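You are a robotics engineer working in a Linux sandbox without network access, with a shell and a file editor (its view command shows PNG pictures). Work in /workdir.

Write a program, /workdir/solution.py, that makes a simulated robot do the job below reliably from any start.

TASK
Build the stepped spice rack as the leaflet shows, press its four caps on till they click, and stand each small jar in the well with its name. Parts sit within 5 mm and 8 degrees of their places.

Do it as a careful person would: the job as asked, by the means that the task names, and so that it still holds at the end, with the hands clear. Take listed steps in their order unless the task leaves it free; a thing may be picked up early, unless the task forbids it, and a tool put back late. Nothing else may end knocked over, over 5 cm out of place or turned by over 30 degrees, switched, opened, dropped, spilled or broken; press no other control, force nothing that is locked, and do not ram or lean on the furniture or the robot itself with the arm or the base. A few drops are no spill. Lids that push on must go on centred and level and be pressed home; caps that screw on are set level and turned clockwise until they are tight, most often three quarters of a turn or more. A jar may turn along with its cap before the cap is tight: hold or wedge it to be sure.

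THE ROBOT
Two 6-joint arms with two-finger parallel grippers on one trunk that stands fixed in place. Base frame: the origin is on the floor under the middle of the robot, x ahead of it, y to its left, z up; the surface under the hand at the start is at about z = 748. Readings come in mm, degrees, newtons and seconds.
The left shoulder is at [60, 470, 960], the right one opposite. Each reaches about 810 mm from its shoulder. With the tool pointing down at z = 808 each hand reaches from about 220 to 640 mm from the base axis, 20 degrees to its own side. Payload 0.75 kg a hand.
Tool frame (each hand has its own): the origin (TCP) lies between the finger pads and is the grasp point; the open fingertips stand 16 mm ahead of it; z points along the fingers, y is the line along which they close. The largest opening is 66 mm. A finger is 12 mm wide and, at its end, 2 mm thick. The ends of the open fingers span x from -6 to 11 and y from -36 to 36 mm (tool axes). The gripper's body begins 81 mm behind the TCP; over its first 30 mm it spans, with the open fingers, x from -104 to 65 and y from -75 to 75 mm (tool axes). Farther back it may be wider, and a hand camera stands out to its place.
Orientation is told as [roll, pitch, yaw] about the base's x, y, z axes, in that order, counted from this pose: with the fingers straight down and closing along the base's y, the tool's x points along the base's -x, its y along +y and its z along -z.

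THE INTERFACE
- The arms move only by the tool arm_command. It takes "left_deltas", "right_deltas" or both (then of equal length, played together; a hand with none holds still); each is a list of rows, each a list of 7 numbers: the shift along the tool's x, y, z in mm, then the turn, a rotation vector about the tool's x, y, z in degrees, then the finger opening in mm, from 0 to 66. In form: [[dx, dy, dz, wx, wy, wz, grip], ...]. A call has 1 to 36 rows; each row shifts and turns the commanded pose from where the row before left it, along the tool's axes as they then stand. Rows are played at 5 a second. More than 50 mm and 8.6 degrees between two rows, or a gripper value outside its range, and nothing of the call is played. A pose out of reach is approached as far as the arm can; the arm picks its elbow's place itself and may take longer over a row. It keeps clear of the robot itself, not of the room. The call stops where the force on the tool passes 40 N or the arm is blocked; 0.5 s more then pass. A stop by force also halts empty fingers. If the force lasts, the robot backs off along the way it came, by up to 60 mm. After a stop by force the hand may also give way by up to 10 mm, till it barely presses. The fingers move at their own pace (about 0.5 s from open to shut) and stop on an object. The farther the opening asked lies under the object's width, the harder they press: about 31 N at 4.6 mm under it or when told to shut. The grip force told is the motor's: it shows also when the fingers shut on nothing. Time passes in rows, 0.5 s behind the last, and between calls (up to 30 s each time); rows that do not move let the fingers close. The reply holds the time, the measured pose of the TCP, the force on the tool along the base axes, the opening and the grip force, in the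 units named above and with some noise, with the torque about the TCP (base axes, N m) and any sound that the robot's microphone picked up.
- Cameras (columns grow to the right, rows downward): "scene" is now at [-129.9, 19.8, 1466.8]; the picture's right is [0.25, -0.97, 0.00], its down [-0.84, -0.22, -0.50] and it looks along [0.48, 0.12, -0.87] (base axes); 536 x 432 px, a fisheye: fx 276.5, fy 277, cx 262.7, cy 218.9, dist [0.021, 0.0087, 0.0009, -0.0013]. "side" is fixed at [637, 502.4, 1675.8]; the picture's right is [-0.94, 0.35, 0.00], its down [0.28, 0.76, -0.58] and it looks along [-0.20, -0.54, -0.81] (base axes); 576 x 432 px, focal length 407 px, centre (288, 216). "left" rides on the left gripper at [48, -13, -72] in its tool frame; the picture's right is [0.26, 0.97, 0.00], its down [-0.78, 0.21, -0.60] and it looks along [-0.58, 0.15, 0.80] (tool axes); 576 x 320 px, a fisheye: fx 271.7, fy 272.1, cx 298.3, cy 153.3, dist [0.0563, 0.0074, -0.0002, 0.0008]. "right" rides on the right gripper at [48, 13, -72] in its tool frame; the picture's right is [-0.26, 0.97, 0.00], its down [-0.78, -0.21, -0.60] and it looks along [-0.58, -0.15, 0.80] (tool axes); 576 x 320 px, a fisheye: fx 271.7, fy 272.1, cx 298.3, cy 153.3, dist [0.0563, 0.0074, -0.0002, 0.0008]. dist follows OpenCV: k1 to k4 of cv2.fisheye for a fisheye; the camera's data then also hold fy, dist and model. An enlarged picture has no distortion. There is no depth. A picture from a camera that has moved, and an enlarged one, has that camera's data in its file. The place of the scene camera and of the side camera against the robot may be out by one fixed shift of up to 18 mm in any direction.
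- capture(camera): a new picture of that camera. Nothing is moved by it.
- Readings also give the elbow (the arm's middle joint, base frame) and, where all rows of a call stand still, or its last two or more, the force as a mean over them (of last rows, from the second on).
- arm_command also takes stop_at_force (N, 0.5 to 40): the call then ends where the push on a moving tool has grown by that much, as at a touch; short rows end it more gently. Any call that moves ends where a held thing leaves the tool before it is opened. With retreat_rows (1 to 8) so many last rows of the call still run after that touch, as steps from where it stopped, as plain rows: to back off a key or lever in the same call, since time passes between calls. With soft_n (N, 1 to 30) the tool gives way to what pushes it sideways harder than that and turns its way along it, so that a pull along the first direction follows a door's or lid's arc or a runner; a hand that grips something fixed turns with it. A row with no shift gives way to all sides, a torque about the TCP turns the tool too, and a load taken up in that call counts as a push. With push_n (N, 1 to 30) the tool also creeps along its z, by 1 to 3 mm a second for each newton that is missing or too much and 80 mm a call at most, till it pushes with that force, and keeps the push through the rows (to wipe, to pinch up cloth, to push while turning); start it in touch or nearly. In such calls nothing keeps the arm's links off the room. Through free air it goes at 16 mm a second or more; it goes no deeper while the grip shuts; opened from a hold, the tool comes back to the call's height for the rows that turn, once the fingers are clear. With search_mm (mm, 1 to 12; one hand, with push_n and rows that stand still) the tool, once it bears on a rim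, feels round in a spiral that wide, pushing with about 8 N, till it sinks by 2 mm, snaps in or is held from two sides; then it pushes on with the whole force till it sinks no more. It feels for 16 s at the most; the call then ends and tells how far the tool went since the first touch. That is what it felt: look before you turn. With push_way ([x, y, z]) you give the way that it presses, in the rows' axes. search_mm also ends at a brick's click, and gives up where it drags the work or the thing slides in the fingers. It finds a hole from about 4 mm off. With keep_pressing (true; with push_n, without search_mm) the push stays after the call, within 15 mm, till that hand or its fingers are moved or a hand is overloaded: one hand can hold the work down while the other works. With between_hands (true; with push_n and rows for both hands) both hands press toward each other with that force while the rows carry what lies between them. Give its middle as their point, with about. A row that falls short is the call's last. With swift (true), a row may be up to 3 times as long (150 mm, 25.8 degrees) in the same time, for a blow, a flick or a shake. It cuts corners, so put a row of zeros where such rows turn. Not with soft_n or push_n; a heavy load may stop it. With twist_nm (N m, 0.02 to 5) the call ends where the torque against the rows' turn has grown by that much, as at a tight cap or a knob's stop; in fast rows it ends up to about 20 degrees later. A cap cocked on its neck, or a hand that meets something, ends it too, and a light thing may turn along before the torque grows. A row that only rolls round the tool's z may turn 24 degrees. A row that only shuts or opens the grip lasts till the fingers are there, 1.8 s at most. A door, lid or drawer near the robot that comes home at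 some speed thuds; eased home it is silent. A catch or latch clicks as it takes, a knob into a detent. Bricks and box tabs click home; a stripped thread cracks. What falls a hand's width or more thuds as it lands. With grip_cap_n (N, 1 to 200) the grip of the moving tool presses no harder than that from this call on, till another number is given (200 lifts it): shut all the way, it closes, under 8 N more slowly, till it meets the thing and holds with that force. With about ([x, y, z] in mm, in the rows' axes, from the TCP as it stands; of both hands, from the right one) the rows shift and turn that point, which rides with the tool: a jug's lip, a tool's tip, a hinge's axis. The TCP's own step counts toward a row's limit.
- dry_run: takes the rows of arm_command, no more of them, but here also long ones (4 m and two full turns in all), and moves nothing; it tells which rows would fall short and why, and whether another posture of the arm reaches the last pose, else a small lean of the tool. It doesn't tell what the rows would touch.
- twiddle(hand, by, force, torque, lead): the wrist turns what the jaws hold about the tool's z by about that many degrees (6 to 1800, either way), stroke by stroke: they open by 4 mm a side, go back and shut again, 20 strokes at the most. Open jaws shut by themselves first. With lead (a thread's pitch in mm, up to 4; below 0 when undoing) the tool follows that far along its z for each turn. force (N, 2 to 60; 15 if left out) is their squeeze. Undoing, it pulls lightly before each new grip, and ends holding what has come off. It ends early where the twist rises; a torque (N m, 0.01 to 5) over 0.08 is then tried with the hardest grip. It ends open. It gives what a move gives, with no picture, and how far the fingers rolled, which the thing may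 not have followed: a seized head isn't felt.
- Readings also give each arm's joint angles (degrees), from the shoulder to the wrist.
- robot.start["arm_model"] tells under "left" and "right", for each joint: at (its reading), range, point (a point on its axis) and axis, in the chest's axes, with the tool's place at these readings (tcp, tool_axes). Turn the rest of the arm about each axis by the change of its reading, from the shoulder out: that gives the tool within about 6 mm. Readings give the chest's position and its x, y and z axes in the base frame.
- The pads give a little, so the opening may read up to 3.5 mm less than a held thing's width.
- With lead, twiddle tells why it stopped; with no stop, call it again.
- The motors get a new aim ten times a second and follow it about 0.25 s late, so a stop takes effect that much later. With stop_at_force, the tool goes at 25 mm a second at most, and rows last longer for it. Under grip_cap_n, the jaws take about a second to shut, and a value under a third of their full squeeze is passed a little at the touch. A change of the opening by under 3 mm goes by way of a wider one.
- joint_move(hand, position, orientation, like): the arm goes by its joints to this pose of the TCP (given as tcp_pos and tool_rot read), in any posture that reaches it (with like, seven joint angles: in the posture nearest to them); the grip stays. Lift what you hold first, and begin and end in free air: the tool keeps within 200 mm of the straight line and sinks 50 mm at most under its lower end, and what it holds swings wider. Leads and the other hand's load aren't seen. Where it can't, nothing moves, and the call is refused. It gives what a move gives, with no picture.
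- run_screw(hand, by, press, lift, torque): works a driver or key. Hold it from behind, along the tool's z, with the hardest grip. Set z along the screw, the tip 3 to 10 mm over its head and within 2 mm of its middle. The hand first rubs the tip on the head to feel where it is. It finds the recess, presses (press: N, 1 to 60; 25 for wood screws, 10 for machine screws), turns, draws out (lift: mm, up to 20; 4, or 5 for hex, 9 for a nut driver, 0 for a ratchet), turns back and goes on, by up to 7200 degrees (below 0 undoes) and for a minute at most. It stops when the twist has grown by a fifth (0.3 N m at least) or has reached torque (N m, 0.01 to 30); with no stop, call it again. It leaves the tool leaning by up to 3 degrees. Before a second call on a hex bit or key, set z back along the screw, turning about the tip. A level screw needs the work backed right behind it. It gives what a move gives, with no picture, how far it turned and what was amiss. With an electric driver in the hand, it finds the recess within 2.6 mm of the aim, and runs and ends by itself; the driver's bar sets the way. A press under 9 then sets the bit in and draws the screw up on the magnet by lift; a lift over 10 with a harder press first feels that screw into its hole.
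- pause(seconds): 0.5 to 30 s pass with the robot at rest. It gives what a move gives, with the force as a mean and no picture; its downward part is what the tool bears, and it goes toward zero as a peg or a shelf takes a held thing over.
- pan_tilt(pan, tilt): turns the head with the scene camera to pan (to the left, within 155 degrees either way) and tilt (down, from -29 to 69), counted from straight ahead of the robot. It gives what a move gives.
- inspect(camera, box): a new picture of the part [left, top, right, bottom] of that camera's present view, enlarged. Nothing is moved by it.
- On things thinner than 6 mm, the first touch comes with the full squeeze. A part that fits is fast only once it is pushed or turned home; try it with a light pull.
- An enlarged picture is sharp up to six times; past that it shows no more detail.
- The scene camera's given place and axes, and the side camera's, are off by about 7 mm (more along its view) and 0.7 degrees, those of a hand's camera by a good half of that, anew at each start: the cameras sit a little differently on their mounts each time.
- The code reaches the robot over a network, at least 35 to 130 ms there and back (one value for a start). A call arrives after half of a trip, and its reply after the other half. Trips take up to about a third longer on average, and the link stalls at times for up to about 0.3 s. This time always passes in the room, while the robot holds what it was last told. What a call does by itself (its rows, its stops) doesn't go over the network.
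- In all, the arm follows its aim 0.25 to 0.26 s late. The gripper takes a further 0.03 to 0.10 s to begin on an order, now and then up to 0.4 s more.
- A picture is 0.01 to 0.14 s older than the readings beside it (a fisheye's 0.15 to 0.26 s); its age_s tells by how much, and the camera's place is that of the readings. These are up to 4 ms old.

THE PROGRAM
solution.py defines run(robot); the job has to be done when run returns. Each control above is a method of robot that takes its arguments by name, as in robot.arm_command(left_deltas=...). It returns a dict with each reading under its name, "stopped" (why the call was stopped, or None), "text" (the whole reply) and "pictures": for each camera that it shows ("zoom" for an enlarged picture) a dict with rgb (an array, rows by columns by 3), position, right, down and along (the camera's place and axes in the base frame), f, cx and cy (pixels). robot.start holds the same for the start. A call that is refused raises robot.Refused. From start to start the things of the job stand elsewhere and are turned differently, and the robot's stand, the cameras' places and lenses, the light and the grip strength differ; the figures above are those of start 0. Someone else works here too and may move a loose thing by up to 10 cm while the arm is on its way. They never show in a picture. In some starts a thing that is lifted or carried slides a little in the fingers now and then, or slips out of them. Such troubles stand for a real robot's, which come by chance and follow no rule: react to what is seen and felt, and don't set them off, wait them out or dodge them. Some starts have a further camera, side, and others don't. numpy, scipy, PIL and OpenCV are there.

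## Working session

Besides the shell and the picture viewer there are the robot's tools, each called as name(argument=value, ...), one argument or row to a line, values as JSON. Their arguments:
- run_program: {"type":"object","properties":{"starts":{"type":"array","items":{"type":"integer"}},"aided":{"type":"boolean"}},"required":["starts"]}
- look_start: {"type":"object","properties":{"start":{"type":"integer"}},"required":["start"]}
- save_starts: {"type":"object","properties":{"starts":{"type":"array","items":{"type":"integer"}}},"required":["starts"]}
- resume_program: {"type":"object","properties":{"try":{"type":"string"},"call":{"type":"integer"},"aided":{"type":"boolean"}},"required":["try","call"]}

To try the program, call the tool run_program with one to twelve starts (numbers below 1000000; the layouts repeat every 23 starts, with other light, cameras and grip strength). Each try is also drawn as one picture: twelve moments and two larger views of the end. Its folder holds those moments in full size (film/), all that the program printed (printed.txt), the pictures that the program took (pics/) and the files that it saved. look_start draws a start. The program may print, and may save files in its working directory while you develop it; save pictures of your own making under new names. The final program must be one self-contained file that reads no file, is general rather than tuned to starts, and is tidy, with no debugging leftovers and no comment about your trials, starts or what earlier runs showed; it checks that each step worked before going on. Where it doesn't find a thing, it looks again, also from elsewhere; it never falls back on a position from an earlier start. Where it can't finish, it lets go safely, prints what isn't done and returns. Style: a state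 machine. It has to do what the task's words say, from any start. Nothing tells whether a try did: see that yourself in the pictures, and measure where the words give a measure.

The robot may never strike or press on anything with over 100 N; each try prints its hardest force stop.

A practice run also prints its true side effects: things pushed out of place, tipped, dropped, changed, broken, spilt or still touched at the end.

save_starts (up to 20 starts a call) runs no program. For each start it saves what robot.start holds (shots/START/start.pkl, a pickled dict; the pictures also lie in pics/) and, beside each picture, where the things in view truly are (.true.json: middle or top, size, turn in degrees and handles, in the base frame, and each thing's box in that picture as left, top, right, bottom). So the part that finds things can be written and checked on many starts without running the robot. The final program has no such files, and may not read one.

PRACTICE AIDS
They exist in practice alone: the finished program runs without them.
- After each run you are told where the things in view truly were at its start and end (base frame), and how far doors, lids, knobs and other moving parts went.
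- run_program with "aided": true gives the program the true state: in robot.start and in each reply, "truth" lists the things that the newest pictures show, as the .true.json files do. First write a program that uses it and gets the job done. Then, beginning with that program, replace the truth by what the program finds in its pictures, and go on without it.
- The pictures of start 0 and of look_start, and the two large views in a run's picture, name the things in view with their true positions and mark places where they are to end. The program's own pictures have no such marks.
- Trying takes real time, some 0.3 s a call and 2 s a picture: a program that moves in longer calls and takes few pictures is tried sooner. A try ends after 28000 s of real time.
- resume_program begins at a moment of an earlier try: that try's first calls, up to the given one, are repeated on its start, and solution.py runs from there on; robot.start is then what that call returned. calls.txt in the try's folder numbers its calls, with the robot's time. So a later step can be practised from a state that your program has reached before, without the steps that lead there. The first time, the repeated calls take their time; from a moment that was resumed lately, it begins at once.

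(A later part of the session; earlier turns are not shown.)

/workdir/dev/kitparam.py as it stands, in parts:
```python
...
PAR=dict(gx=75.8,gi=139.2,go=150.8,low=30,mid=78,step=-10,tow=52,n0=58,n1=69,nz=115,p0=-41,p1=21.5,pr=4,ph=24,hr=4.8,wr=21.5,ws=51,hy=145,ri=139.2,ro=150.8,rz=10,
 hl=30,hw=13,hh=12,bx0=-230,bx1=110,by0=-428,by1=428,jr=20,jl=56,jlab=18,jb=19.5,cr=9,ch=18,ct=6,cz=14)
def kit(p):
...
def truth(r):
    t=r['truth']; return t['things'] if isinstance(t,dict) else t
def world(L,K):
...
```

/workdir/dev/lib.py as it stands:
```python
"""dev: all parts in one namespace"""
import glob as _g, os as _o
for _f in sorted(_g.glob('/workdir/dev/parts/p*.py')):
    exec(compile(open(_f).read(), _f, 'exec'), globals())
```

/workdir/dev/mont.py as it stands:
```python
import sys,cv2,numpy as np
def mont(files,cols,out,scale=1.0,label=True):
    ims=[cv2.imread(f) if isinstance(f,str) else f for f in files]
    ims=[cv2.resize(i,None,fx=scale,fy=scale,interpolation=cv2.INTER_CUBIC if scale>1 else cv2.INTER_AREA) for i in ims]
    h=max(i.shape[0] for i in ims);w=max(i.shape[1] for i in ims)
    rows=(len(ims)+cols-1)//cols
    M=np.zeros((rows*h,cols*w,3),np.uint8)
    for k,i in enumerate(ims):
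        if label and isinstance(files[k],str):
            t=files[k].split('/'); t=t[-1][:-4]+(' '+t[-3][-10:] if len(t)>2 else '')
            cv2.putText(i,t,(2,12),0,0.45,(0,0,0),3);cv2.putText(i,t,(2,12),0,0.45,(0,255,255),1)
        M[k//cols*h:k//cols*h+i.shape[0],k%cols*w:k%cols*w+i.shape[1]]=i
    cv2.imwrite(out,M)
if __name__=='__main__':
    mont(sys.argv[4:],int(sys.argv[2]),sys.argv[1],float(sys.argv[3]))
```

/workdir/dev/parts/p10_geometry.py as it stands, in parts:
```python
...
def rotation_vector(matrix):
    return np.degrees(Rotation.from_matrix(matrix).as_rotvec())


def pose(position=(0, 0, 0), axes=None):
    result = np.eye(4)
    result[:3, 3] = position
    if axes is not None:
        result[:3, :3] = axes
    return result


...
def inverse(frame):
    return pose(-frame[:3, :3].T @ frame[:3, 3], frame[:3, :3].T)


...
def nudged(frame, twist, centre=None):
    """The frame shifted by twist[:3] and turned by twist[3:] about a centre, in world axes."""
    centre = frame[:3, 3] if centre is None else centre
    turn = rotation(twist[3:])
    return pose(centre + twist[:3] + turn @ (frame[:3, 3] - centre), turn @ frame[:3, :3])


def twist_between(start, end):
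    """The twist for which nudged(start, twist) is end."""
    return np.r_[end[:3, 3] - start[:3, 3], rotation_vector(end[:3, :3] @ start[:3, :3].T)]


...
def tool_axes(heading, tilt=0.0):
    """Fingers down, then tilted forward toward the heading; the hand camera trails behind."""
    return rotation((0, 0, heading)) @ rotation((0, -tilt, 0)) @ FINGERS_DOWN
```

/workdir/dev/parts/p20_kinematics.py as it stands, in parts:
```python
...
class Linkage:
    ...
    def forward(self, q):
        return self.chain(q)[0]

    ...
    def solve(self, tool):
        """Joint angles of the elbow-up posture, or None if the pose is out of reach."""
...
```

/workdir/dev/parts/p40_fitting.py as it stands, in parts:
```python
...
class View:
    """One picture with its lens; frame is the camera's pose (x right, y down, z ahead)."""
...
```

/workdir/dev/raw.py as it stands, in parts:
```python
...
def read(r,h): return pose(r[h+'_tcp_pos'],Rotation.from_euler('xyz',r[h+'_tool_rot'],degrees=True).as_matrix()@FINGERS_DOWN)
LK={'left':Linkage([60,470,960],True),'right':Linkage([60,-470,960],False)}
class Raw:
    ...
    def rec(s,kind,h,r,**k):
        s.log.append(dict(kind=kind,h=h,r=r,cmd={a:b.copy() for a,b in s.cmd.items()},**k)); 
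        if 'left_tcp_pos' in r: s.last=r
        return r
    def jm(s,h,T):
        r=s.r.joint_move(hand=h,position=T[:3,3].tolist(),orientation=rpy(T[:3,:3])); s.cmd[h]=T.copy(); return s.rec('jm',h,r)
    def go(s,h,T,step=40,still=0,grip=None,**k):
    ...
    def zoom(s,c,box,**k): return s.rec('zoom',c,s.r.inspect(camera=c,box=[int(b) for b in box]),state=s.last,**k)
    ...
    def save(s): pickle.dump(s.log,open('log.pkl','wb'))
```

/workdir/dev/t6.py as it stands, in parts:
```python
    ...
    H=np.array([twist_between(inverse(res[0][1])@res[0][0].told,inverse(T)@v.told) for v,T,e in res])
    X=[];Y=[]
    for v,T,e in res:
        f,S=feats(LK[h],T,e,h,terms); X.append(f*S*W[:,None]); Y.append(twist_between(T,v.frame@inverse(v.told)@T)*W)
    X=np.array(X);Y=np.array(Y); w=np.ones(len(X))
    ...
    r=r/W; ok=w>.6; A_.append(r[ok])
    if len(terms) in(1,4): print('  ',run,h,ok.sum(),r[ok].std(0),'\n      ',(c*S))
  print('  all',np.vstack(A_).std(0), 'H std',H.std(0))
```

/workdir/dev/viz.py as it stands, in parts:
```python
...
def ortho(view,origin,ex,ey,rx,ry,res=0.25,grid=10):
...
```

```bash
cd /workdir; cat > dev/t7.py <<'E'
import sys; sys.path.insert(0,'/workdir/dev')
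from kitparam import *
out=pickle.load(open('/workdir/dev/views.pkl','rb'))
res=out['007_start13','left']
for v,T,e in res[:12]:
    H=inverse(T)@v.told; q=np.delete(e['state']['left_joint angles'],2)
    print(H[:3,3],T[:3,:3]@(H[:3,3]-[48,-12.6,-72.3]),rotation_vector(H[:3,:3]),(LK['left'].solve(T)-q),q.round(0))
print(res[0][2]['r'].keys())
L=pickle.load(open(f'/workdir/runs/007_start13/log.pkl','rb'))
n=0
for e in L:
    if e['kind']=='go' and e['h']=='left' and n<22:
        n+=1; r=e['r'];q=np.delete(r['left_joint angles'],2); qc=LK['left'].solve(e['cmd']['left'])
        print(qc,qc-q,qc-LK['left'].solve(read(r,'left')))
E
python3 dev/t7.py; sed -e 's/v.frame@inverse(v.told)@T/v.frame@inverse(Hm)/; s/    X=\[\];Y=\[\]/    X=[];Y=[];Hm=nudged(inverse(res[0][1])@res[0][0].told,H.mean(0))/; s/if len(terms) in(1,4)/if 0/' dev/t6.py > dev/t6b.py; python3 dev/t6b.py
```

```text
[ 48.39 -11.93 -71.54] [ 0.13  0.75 -0.77] [-31.15 -24.04  72.4 ] [ 0.02 -0.07  0.11  0.01  0.06  0.02] [ 36.  11. 101.   0.  66.  -3.]
[ 48.05 -12.15 -71.6 ] [ 0.28  0.36 -0.7 ] [-31.15 -23.98  72.43] [ 0.   -0.16  0.16  0.07 -0.11 -0.02] [ 36.  11. 100.   0.  66.  -3.]
[ 49.4  -12.85 -71.94] [ 0.35  1.16 -0.82] [-31.21 -23.96  72.46] [-0.   -0.03 -0.03  0.09  0.13  0.09] [ 32.  45.  50.  21.  86. -89.]
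[ 49.11 -12.56 -71.77] [ 0.35  0.86 -0.8 ] [-31.2  -24.03  72.43] [ 0.01 -0.14  0.07 -0.01 -0.02  0.02] [ 29.  22.  86.  16.  72. -88.]
[ 49.36 -12.32 -71.68] [ 0.63  0.99 -0.97] [-31.14 -23.99  72.43] [-0.04 -0.17  0.18  0.11  0.   -0.08] [ 29.  22.  86.  16.  72. -86.]
[ 48.47 -11.73 -71.72] [ 0.17  0.95 -0.62] [-31.16 -24.    72.43] [ 0.04 -0.07  0.09 -0.04 -0.08  0.05] [48. 31. 62. -2. 81. 14.]
[ 47.79 -11.89 -71.5 ] [ 0.31  0.7  -0.77] [-31.06 -23.98  72.41] [ 0.09 -0.12 -0.02 -0.12  0.07  0.08] [63. 32. 70. -2. 79. 57.]
[ 47.79 -11.8  -71.36] [ 0.33  0.79 -0.91] [-31.13 -23.96  72.43] [-0.01 -0.09  0.04 -0.09  0.03  0.04] [63. 31. 70. -3. 79. 57.]
[ 47.88 -12.22 -71.48] [ 0.48  0.42 -0.66] [-31.2  -24.01  72.37] [ 0.07 -0.17  0.12 -0.1  -0.07  0.14] [ 65.  28.  72. -27.  72.  73.]
[ 48.84 -12.43 -71.46] [ 0.02  0.75 -0.94] [-31.18 -23.97  72.48] [-0.06 -0.13  0.13  0.12 -0.05  0.06] [ 47.  33.  59.   4.  83. -32.]
[ 49.02 -12.17 -71.7 ] [ 0.26  1.   -0.73] [-31.16 -24.    72.46] [ 0.02 -0.15  0.14  0.09 -0.02  0.08] [ 47.  33.  58.   4.  83. -33.]
[ 48.26 -12.01 -71.59] [ 0.28  0.62 -0.69] [-31.15 -24.06  72.44] [-0.05 -0.1   0.1  -0.03  0.07  0.04] [ 44.   5. 110.  -1.  70.  -9.]
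dict_keys(['stopped', 'text', '1.43 times; it has an f, cx and cy of its own', 'truth', 'pictures'])
[ 35.45  10.9  101.     0.14  65.63  -3.02] [-0.05 -0.1  -0.2   0.14  0.03 -0.02] [-0.07 -0.03 -0.31  0.13 -0.03 -0.04]
[ 35.67  10.63 101.47   0.51  65.92  -3.  ] [ 0.17 -0.47 -0.03 -0.09  0.12  0.1 ] [ 0.16 -0.33 -0.16 -0.13  0.18  0.05]
[ 35.72  10.53 100.87  -0.34  66.23  -2.99] [ 0.12 -0.57 -0.63 -0.24  0.13  0.11] [ 0.11 -0.42 -0.74 -0.21  0.2   0.05]
[ 35.3   10.51 100.8    0.15  65.35  -1.73] [-0.1  -0.59 -0.7   0.05 -0.15  0.17] [-0.14 -0.46 -0.76  0.08 -0.12  0.15]
[35.95  9.54 99.49 -0.03 65.21 -2.81] [ 0.15 -1.56 -0.61 -0.03 -0.29 -0.11] [ 0.15 -1.4  -0.77 -0.1  -0.19 -0.09]
[ 32.02  44.49  48.57  21.09  86.26 -88.83] [-0.08 -0.21 -1.33  0.49  0.56 -0.13] [-0.08 -0.17 -1.29  0.4   0.43 -0.22]
[ 33.04  44.82  49.1   20.58  84.61 -88.66] [ 0.04 -0.28 -0.7  -0.02  0.11  0.04] [ 0.12 -0.14 -0.88 -0.1   0.18  0.07]
[ 32.07  43.88  48.03  21.02  85.32 -88.92] [ 0.07 -1.32 -0.67  0.32  0.02 -0.22] [ 0.07 -1.21 -0.72  0.28 -0.07 -0.27]
[ 32.06  44.51  48.17  21.69  87.15 -88.5 ] [ 0.06 -0.69 -0.23  0.39  0.05  0.1 ] [ 0.04 -0.49 -0.45  0.32  0.18  0.09]
[ 31.61  44.86  48.17  21.97  85.19 -87.91] [-0.09 -0.74 -0.23  0.47 -0.51  0.29] [-0.12 -0.61 -0.25  0.41 -0.54  0.33]
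[ 28.67  20.7   85.6   16.22  72.29 -87.24] [-0.03 -1.8  -0.1  -0.08 -0.01  0.26] [-0.04 -1.65 -0.17 -0.07  0.02  0.23]
[ 29.05  19.88  85.8   17.45  72.   -88.05] [-0.05 -1.92 -0.1   0.65 -0.1  -0.35] [ 0.01 -1.85 -0.17  0.59 -0.1  -0.34]
[ 29.05  20.83  86.31  15.88  70.81 -87.35] [-0.05 -0.97  0.11 -0.02 -0.19  0.05] [-0.04 -0.86  0.1  -0.01 -0.23  0.05]
[ 28.45  21.09  85.75  14.59  71.1  -86.36] [-0.05 -0.71 -0.45  0.19 -0.    0.04] [-0.   -0.59 -0.46  0.18 -0.08  0.02]
[ 29.01  20.38  85.6   16.67  72.76 -86.37] [ 0.01 -1.42 -0.5   0.57  0.26 -0.07] [ 0.05 -1.25 -0.69  0.46  0.26  0.01]
[48.53 31.   60.87 -1.7  81.08 13.58] [ 0.13 -0.4  -1.03  0.    0.18 -0.12] [ 0.08 -0.33 -1.12  0.04  0.25 -0.17]
[48.96 30.94 61.41 -0.48 81.46 12.71] [ 0.06 -0.46 -0.49  0.32  0.26 -0.09] [ 0.02 -0.39 -0.6   0.26  0.27 -0.19]
[47.77 31.88 60.78 -2.39 81.22 13.39] [-0.03 -0.62 -0.72 -0.29  0.02  0.29] [-0.02 -0.48 -0.7  -0.23 -0.09  0.22]
[48.95 31.02 60.88 -2.41 81.55 12.55] [-0.05 -1.48 -0.62 -0.01  0.25 -0.25] [-0.05 -1.34 -0.63  0.01  0.21 -0.28]
[48.86 31.77 59.65 -4.17 81.69 16.13] [-0.14 -0.73 -0.95 -0.07  0.19  0.23] [-0.16 -0.6  -1.08 -0.04  0.18  0.16]
[62.88 29.7  69.58 -2.15 79.36 57.45] [-0.12 -2.1  -0.12  0.15  0.06  0.15] [-0.21 -1.98 -0.1   0.27 -0.01  0.07]
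[62.71 29.96 69.25 -1.88 79.18 56.6 ] [-0.09 -1.74 -0.35  0.02 -0.22  0.  ] [-0.11 -1.68 -0.41  0.1  -0.26 -0.  ]
[]
  all [0.64 0.65 0.61 0.11 0.13 0.08] H std [0.59 0.4  0.16 0.05 0.02 0.03]
['grav']
  all [0.51 0.64 0.53 0.12 0.14 0.07] H std [0.59 0.4  0.16 0.05 0.02 0.03]
['grav', 'base']
  all [0.31 0.35 0.38 0.09 0.11 0.07] H std [0.59 0.4  0.16 0.05 0.02 0.03]
['grav', 'lin']
  all [0.44 0.45 0.48 0.11 0.12 0.09] H std [0.59 0.4  0.16 0.05 0.02 0.03]
['grav', 'back']
  all [0.49 0.6  0.54 0.12 0.14 0.08] H std [0.59 0.4  0.16 0.05 0.02 0.03]
['grav', 'sgrav']
  all [0.48 0.63 0.53 0.11 0.14 0.08] H std [0.59 0.4  0.16 0.05 0.02 0.03]
['grav', 'lin', 'back', 'base']
  all [0.3  0.3  0.36 0.09 0.1  0.07] H std [0.59 0.4  0.16 0.05 0.02 0.03]
```

```bash
cd /workdir
cat > solution.py <<'E'
import sys; sys.path.insert(0,'/workdir/dev')
from raw import *
def both(R,Ts,still=0):
    k={}
    for h,T in Ts.items():
        D=inverse(R.cmd[h])@T; k[h+'_deltas']=[[*map(float,D[:3,3]),*map(float,rotation_vector(D[:3,:3])),66]]+[[0]*6+[66]]*still; R.cmd[h]=T
    return R.rec('both','',R.r.arm_command(**k))
def run(robot):
    R=Raw(robot)
    for X,hd,tl in [([400,300,900],0,0),([600,200,950],-35,30),([300,480,900],-70,25),([520,150,960],-90,25)]:
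        q={}
        for h,s in (('left',1),('right',-1)):
            T=pose(np.array(X)*[1,s,1],tool_axes(hd*s,tl)); q[h]=LK[h].solve(T); R.jm(h,T)
        amp=np.array([.5,1.6,1.4,1,1,1])
        for a in list(np.linspace(0,1,7)[1:])+list(np.linspace(1,-1,13)[1:])+list(np.linspace(-1,1,13)[1:])+[1,1,-1,1,-.5,.5,-1,-1]:
            both(R,{h:LK[h].forward(q[h]+a*amp*([1,1,-1,1,1,1] if h=='left' else 1)) for h in HANDS})
        R.rec('both','',robot.pause(seconds=5))
    R.save()
E
cat > dev/t8.py <<'E'
import sys,json; sys.path.insert(0,'/workdir/dev')
from kitparam import *
def load(f):
    d=json.load(open(f+'.json')); d['rgb']=cv2.imread(f+'.png')[:,:,::-1]; return View(d)
L=pickle.load(open(f'/workdir/runs/007_start0/log.pkl','rb')); B=world(L,kit(PAR))
out=pickle.load(open('/workdir/dev/views.pkl','rb'))
P='/workdir/runs/008_start0/pics/'
cam=out['007_start0','scene'][0][0].frame
v0,T0,_=out['007_start0','left'][0]; H=inverse(T0)@v0.told
print(H)
ims=[]
for hand,sc,ax in [('016','015','y'),('020','019','y'),('027','025','x'),('031','030','x')]:
    v=load(P+hand+'_zoom')
    if hand in('016','027'):
        T=v.told@inverse(H)
        T=LK['left'].forward(LK['left'].solve(T)+[-.16,.3,.2,.48,.98,-.8])
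    s=load(P+sc+'_zoom'); s.frame=cam
    ims.append(ortho(s,T[:3,3],T[:3,2],T[:3,1] if ax=='y' else T[:3,0],(-210,30) if sc=='025' else (-130,30),(-115,85) if sc=='025' else (-80,80),.3 if sc=='025' else .24))
a=np.hstack([ims[0],ims[1]]); b=np.hstack([ims[2][:667],ims[3][:667]]); w=max(a.shape[1],b.shape[1])
cv2.imwrite('/workdir/v/a.png',np.vstack([np.pad(x,((0,0),(0,w-x.shape[1]),(0,0))) for x in (a,b)]))
E
python3 dev/t8.py
```

```text
[[  0.25  -0.78  -0.58  48.56]
 [  0.97   0.21   0.15 -12.5 ]
 [  0.    -0.6    0.8  -72.03]
 [  0.     0.     0.     1.  ]]
```

run_program(
  starts=[3,9],
)

```text
start 3: the program crashed; ended at 71 s after 76 calls; force stops 0; side effects: none; picture: runs/009_start3/film.png
truly, at the start (base frame, mm): spice rack plinth middle [553.0, -26.0, 770.0], turned -91.0 degrees; stepped side middle [390.0, 67.0, 822.0], turned 179.0 degrees; stepped side middle [386.0, -113.0, 822.0], turned 179.0 degrees; small salt jar middle [333.0, -156.0, 795.0], turned -9.0 degrees; small paprika jar middle [427.0, -528.0, 783.0], turned -16.0 degrees; small dill jar middle [589.0, -512.0, 768.0], turned -1.0 degrees; small turmeric jar middle [410.0, -245.0, 795.0], turned 50.0 degrees; small pepper jar middle [730.0, -466.0, 768.0], turned 46.0 degrees; light jar shelf middle [498.0, 245.0, 767.0], turned -1.0 degrees; small cinnamon jar middle [619.0, -247.0, 795.0], turned -109.0 degrees; small poppy jar middle [622.0, -326.0, 795.0], turned -134.0 degrees; small curry jar middle [346.0, -324.0, 795.0], turned 81.0 degrees; small sumac jar middle [428.0, -313.0, 795.0], turned -172.0 degrees; small rose jar middle [311.0, -471.0, 783.0], turned -139.0 degrees; dark jar shelf middle [485.0, 418.0, 766.0], turned 26.0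 degrees; notched rail middle [497.0, 178.0, 770.0], turned -1.0 degrees
truly, at the end (base frame, mm): spice rack plinth middle [553.0, -26.0, 770.0], turned -91.0 degrees; stepped side middle [390.0, 67.0, 822.0], turned 179.0 degrees; stepped side middle [386.0, -113.0, 822.0], turned 179.0 degrees; small salt jar middle [333.0, -156.0, 795.0], turned -9.0 degrees; small paprika jar middle [427.0, -528.0, 783.0], turned -16.0 degrees; small dill jar middle [589.0, -512.0, 768.0], turned -1.0 degrees; small turmeric jar middle [410.0, -245.0, 795.0], turned 50.0 degrees; small pepper jar middle [730.0, -466.0, 768.0], turned 46.0 degrees; light jar shelf middle [498.0, 245.0, 767.0], turned -1.0 degrees; small cinnamon jar middle [619.0, -247.0, 795.0], turned -109.0 degrees; small poppy jar middle [622.0, -326.0, 795.0], turned -134.0 degrees; small curry jar middle [346.0, -324.0, 795.0], turned 81.0 degrees; small sumac jar middle [428.0, -313.0, 795.0], turned -172.0 degrees; small rose jar middle [311.0, -471.0, 783.0], turned -139.0 degrees; dark jar shelf middle [485.0, 418.0, 766.0], turned 26.0 degrees; notched rail middle [497.0, 178.0, 770.0], turned -1.0 degrees
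Traceback (most recent call last):
  File "solution.py", line 16, in run
    both(R,{h:LK[h].forward(q[h]+a*amp*([1,1,-1,1,1,1] if h=='left' else 1)) for h in HANDS})
    ~~~~^^^^^^^^^^^^^^^^^^^^^^^^^^^^^^^^^^^^^^^^^^^^^^^^^^^^^^^^^^^^^^^^^^^^^^^^^^^^^^^^^^^^^
  File "solution.py", line 7, in both
    return R.rec('both','',R.r.arm_command(**k))
                           ~~~~~~~~~~~~~~~^^^^^
Refused: row 1 steps farther than a row can; nothing moved

start 9: the program crashed; ended at 69 s after 76 calls; force stops 0; side effects: none; picture: runs/009_start9/film.png
truly, at the start (base frame, mm): spice rack plinth middle [551.0, -6.0, 770.0], turned -89.0 degrees; stepped side middle [384.0, 80.0, 822.0], turned -179.0 degrees; stepped side middle [388.0, -100.0, 822.0], turned -179.0 degrees; small salt jar middle [530.0, -462.0, 783.0], turned 70.0 degrees; small paprika jar middle [627.0, -299.0, 795.0], turned -98.0 degrees; small dill jar middle [686.0, -453.0, 783.0], turned 180.0 degrees; small turmeric jar middle [327.0, -60.0, 795.0], turned 119.0 degrees; small pepper jar middle [615.0, -499.0, 768.0], turned -179.0 degrees; light jar shelf middle [485.0, 262.0, 767.0], turned 1.0 degrees; small cinnamon jar middle [626.0, -225.0, 795.0], turned -107.0 degrees; small poppy jar middle [512.0, -292.0, 795.0], turned -78.0 degrees; small curry jar middle [449.0, -544.0, 783.0], turned 0.0 degrees; small sumac jar middle [511.0, -378.0, 795.0], turned -169.0 degrees; small rose jar middle [691.0, -344.0, 783.0], turned -67.0 degrees; dark jar shelf middle [484.0, 352.0, 767.0], turned 1.0 degrees; notched rail middle [487.0, 195.0, 770.0], turned 1.0 degrees
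truly, at the end (base frame, mm): spice rack plinth middle [551.0, -6.0, 770.0], turned -89.0 degrees; stepped side middle [384.0, 80.0, 822.0], turned -179.0 degrees; stepped side middle [388.0, -100.0, 822.0], turned -179.0 degrees; small salt jar middle [530.0, -462.0, 783.0], turned 70.0 degrees; small paprika jar middle [627.0, -299.0, 795.0], turned -98.0 degrees; small dill jar middle [686.0, -453.0, 783.0], turned 180.0 degrees; small turmeric jar middle [327.0, -60.0, 795.0], turned 119.0 degrees; small pepper jar middle [615.0, -499.0, 768.0], turned -179.0 degrees; light jar shelf middle [485.0, 262.0, 767.0], turned 1.0 degrees; small cinnamon jar middle [626.0, -225.0, 795.0], turned -107.0 degrees; small poppy jar middle [512.0, -292.0, 795.0], turned -78.0 degrees; small curry jar middle [449.0, -544.0, 783.0], turned 0.0 degrees; small sumac jar middle [511.0, -378.0, 795.0], turned -169.0 degrees; small rose jar middle [691.0, -344.0, 783.0], turned -67.0 degrees; dark jar shelf middle [484.0, 352.0, 767.0], turned 1.0 degrees; notched rail middle [487.0, 195.0, 770.0], turned 1.0 degrees
Traceback (most recent call last):
  File "solution.py", line 16, in run
    both(R,{h:LK[h].forward(q[h]+a*amp*([1,1,-1,1,1,1] if h=='left' else 1)) for h in HANDS})
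    ~~~~^^^^^^^^^^^^^^^^^^^^^^^^^^^^^^^^^^^^^^^^^^^^^^^^^^^^^^^^^^^^^^^^^^^^^^^^^^^^^^^^^^^^^
  File "solution.py", line 7, in both
    return R.rec('both','',R.r.arm_command(**k))
                           ~~~~~~~~~~~~~~~^^^^^
Refused: row 1 steps farther than a row can; nothing moved
```

View /workdir/v/a.png

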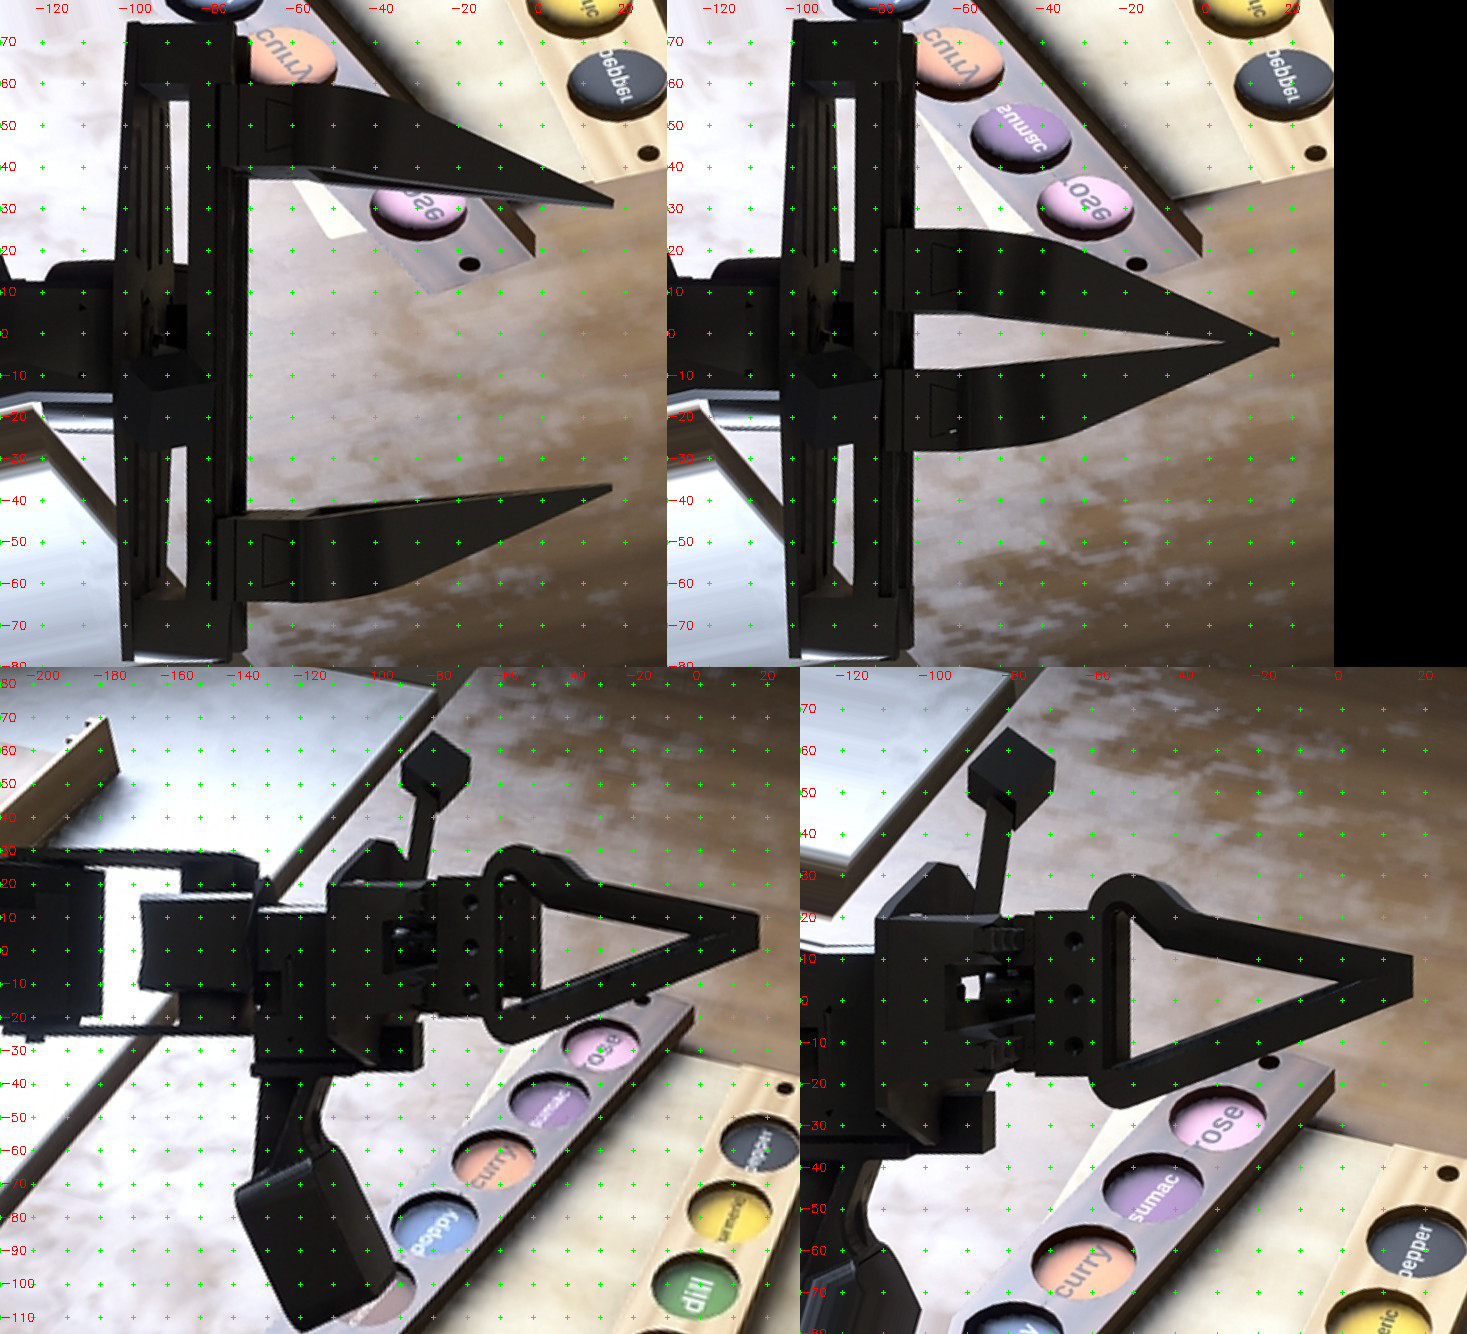

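```bash
cd /workdir
cat > solution.py <<'E'
import sys; sys.path.insert(0,'/workdir/dev')
from raw import *
def both(R,Ts,still=0):
    k={}
    for h,T in Ts.items():
        M=nudged(R.cmd[h],twist_between(R.cmd[h],T)/2); k[h+'_deltas']=[]
        for N in (M,T):
            D=inverse(R.cmd[h])@N; k[h+'_deltas']+=[[*map(float,D[:3,3]),*map(float,rotation_vector(D[:3,:3])),66]]; R.cmd[h]=N
    return R.rec('both','',R.r.arm_command(**k))
def run(robot):
  R=Raw(robot)
  try:
    for X,hd,tl in [([400,300,900],0,0),([600,200,950],-35,30),([300,480,900],-70,25),([520,150,960],-90,25)]:
        q={}
        for h,s in (('left',1),('right',-1)):
            T=pose(np.array(X)*[1,s,1],tool_axes(hd*s,tl)); q[h]=LK[h].solve(T); R.jm(h,T)
        amp=np.array([.5,1.6,1.4,1,1,1])
        for a in list(np.linspace(0,1,7)[1:])+list(np.linspace(1,-1,13)[1:])+list(np.linspace(-1,1,13)[1:])+[1,1,-1,1,-.5,.5,-1,-1]:
            both(R,{h:LK[h].forward(q[h]+a*amp*([1,1,-1,1,1,1] if h=='left' else 1)) for h in HANDS})
        R.rec('both','',robot.pause(seconds=5))
    for h,s in (('left',1),('right',-1)):
        R.jm(h,pose([380,300*s,900],tool_axes(-20*s,-5)))
        for g in (66,40,16,66):
            R.go(h,R.cmd[h],grip=g,still=4); R.zoom(h,[98,0,498,320])
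        R.zoom(h,[98,0,498,200]); R.zoom(h,[138,0,458,160])
  finally: R.save()
E
```

```text
(no output)
```

run_program(
  starts=[3,9],
)

```text
start 3: the program ran to its end; ended at 217 s after 186 calls; force stops 0; side effects: none; picture: runs/010_start3/film.png
truly, at the start (base frame, mm): spice rack plinth middle [553.0, -26.0, 770.0], turned -91.0 degrees; stepped side middle [390.0, 67.0, 822.0], turned 179.0 degrees; stepped side middle [386.0, -113.0, 822.0], turned 179.0 degrees; small salt jar middle [333.0, -156.0, 795.0], turned -9.0 degrees; small paprika jar middle [427.0, -528.0, 783.0], turned -16.0 degrees; small dill jar middle [589.0, -512.0, 768.0], turned -1.0 degrees; small turmeric jar middle [410.0, -245.0, 795.0], turned 50.0 degrees; small pepper jar middle [730.0, -466.0, 768.0], turned 46.0 degrees; light jar shelf middle [498.0, 245.0, 767.0], turned -1.0 degrees; small cinnamon jar middle [619.0, -247.0, 795.0], turned -109.0 degrees; small poppy jar middle [622.0, -326.0, 795.0], turned -134.0 degrees; small curry jar middle [346.0, -324.0, 795.0], turned 81.0 degrees; small sumac jar middle [428.0, -313.0, 795.0], turned -172.0 degrees; small rose jar middle [311.0, -471.0, 783.0], turned -139.0 degrees; dark jar shelf middle [485.0, 418.0, 766.0], turned 26.0 degrees; notched rail middle [497.0, 178.0, 770.0], turned -1.0 degrees
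truly, at the end (base frame, mm): spice rack plinth middle [553.0, -26.0, 770.0], turned -91.0 degrees; stepped side middle [390.0, 67.0, 822.0], turned 179.0 degrees; stepped side middle [386.0, -113.0, 822.0], turned 179.0 degrees; small salt jar middle [333.0, -156.0, 795.0], turned -9.0 degrees; small paprika jar middle [427.0, -528.0, 783.0], turned -16.0 degrees; small dill jar middle [589.0, -512.0, 768.0], turned -1.0 degrees; small turmeric jar middle [410.0, -245.0, 795.0], turned 50.0 degrees; small pepper jar middle [730.0, -466.0, 768.0], turned 46.0 degrees; light jar shelf middle [498.0, 245.0, 767.0], turned -1.0 degrees; small cinnamon jar middle [619.0, -247.0, 795.0], turned -109.0 degrees; small poppy jar middle [622.0, -326.0, 795.0], turned -134.0 degrees; small curry jar middle [346.0, -324.0, 795.0], turned 81.0 degrees; small sumac jar middle [428.0, -313.0, 795.0], turned -172.0 degrees; small rose jar middle [311.0, -471.0, 783.0], turned -139.0 degrees; dark jar shelf middle [485.0, 418.0, 766.0], turned 26.0 degrees; notched rail middle [497.0, 178.0, 770.0], turned -1.0 degrees

start 9: the program ran to its end; ended at 211 s after 186 calls; force stops 0; side effects: none; picture: runs/010_start9/film.png
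truly, at the start (base frame, mm): spice rack plinth middle [551.0, -6.0, 770.0], turned -89.0 degrees; stepped side middle [384.0, 80.0, 822.0], turned -179.0 degrees; stepped side middle [388.0, -100.0, 822.0], turned -179.0 degrees; small salt jar middle [530.0, -462.0, 783.0], turned 70.0 degrees; small paprika jar middle [627.0, -299.0, 795.0], turned -98.0 degrees; small dill jar middle [686.0, -453.0, 783.0], turned 180.0 degrees; small turmeric jar middle [327.0, -60.0, 795.0], turned 119.0 degrees; small pepper jar middle [615.0, -499.0, 768.0], turned -179.0 degrees; light jar shelf middle [485.0, 262.0, 767.0], turned 1.0 degrees; small cinnamon jar middle [626.0, -225.0, 795.0], turned -107.0 degrees; small poppy jar middle [512.0, -292.0, 795.0], turned -78.0 degrees; small curry jar middle [449.0, -544.0, 783.0], turned 0.0 degrees; small sumac jar middle [511.0, -378.0, 795.0], turned -169.0 degrees; small rose jar middle [691.0, -344.0, 783.0], turned -67.0 degrees; dark jar shelf middle [484.0, 352.0, 767.0], turned 1.0 degrees; notched rail middle [487.0, 195.0, 770.0], turned 1.0 degrees
truly, at the end (base frame, mm): spice rack plinth middle [551.0, -6.0, 770.0], turned -89.0 degrees; stepped side middle [384.0, 80.0, 822.0], turned -179.0 degrees; stepped side middle [388.0, -100.0, 822.0], turned -179.0 degrees; small salt jar middle [530.0, -462.0, 783.0], turned 70.0 degrees; small paprika jar middle [627.0, -299.0, 795.0], turned -98.0 degrees; small dill jar middle [686.0, -453.0, 783.0], turned 180.0 degrees; small turmeric jar middle [327.0, -60.0, 795.0], turned 119.0 degrees; small pepper jar middle [615.0, -499.0, 768.0], turned -179.0 degrees; light jar shelf middle [485.0, 262.0, 767.0], turned 1.0 degrees; small cinnamon jar middle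 [626.0, -225.0, 795.0], turned -107.0 degrees; small poppy jar middle [512.0, -292.0, 795.0], turned -78.0 degrees; small curry jar middle [449.0, -544.0, 783.0], turned 0.0 degrees; small sumac jar middle [511.0, -378.0, 795.0], turned -169.0 degrees; small rose jar middle [691.0, -344.0, 783.0], turned -67.0 degrees; dark jar shelf middle [484.0, 352.0, 767.0], turned 1.0 degrees; notched rail middle [487.0, 195.0, 770.0], turned 1.0 degrees
```

```bash
cd /workdir; cat > dev/plot.py <<'E'
import cv2,numpy as np
COL=[(255,0,0),(0,0,255),(0,150,0),(200,0,200),(0,160,220),(0,0,0),(160,160,0),(120,120,120)]
def plot(series,w=400,h=260,title='',dots=True):
    im=np.full((h,w,3),255,np.uint8)
    xs=np.concatenate([s[0] for s in series]);ys=np.concatenate([s[1] for s in series])
    x0,x1,y0,y1=xs.min(),xs.max()+1e-9,ys.min(),ys.max()+1e-9
    f=lambda x,y:np.c_[40+(np.array(x)-x0)/(x1-x0)*(w-50),h-20-(np.array(y)-y0)/(y1-y0)*(h-40)].round().astype(np.int32)
    for v in np.linspace(y0,y1,5):
        p=f([x0,x1],[v,v]); cv2.line(im,tuple(p[0]),tuple(p[1]),(225,225,225)); cv2.putText(im,'%.2f'%v,(0,p[0,1]+4),0,.35,(0,0,0))
    for v in np.linspace(x0,x1,5): cv2.putText(im,'%.1f'%v,(f([v],[y0])[0,0]-14,h-4),0,.35,(0,0,0))
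    for k,(x,y) in enumerate(series):
        p=f(x,y); cv2.polylines(im,[p],False,COL[k%8],1,cv2.LINE_AA)
        if dots:
            for a in p: cv2.circle(im,tuple(a),2,COL[k%8],-1)
    cv2.putText(im,title,(45,12),0,.45,(0,0,0)); return im
E
cat > dev/t9.py <<'E'
import sys,glob; sys.path.insert(0,'/workdir/dev')
from viz import *
from plot import plot
ims=[]
for run in sorted(glob.glob('/workdir/runs/010*')):
  L=pickle.load(open(run+'/log.pkl','rb')); E=[e for e in L if e['kind']=='both']
  for h in HANDS:
    S=[[] for j in range(6)]
    for k in range(4):
        e=E[k*39:k*39+39]; qc=np.array([LK[h].solve(x['cmd'][h]) for x in e]); q=np.array([LK[h].solve(read(x['r'],h)) for x in e])
        for j in range(6): S[j].append((np.arange(39),qc[:,j]-q[:,j]))
    ims+=[plot(S[j],300,260,f'{run[-6:]} {h} j{j}') for j in range(6)]
mont(ims,6,'/workdir/v/a.png')
E
python3 dev/t9.py; ls runs/010*/pics/*zoom.png | head -6 | xargs python3 dev/mont.py v/b.png 3 0.8
```

```text
(no output)
```

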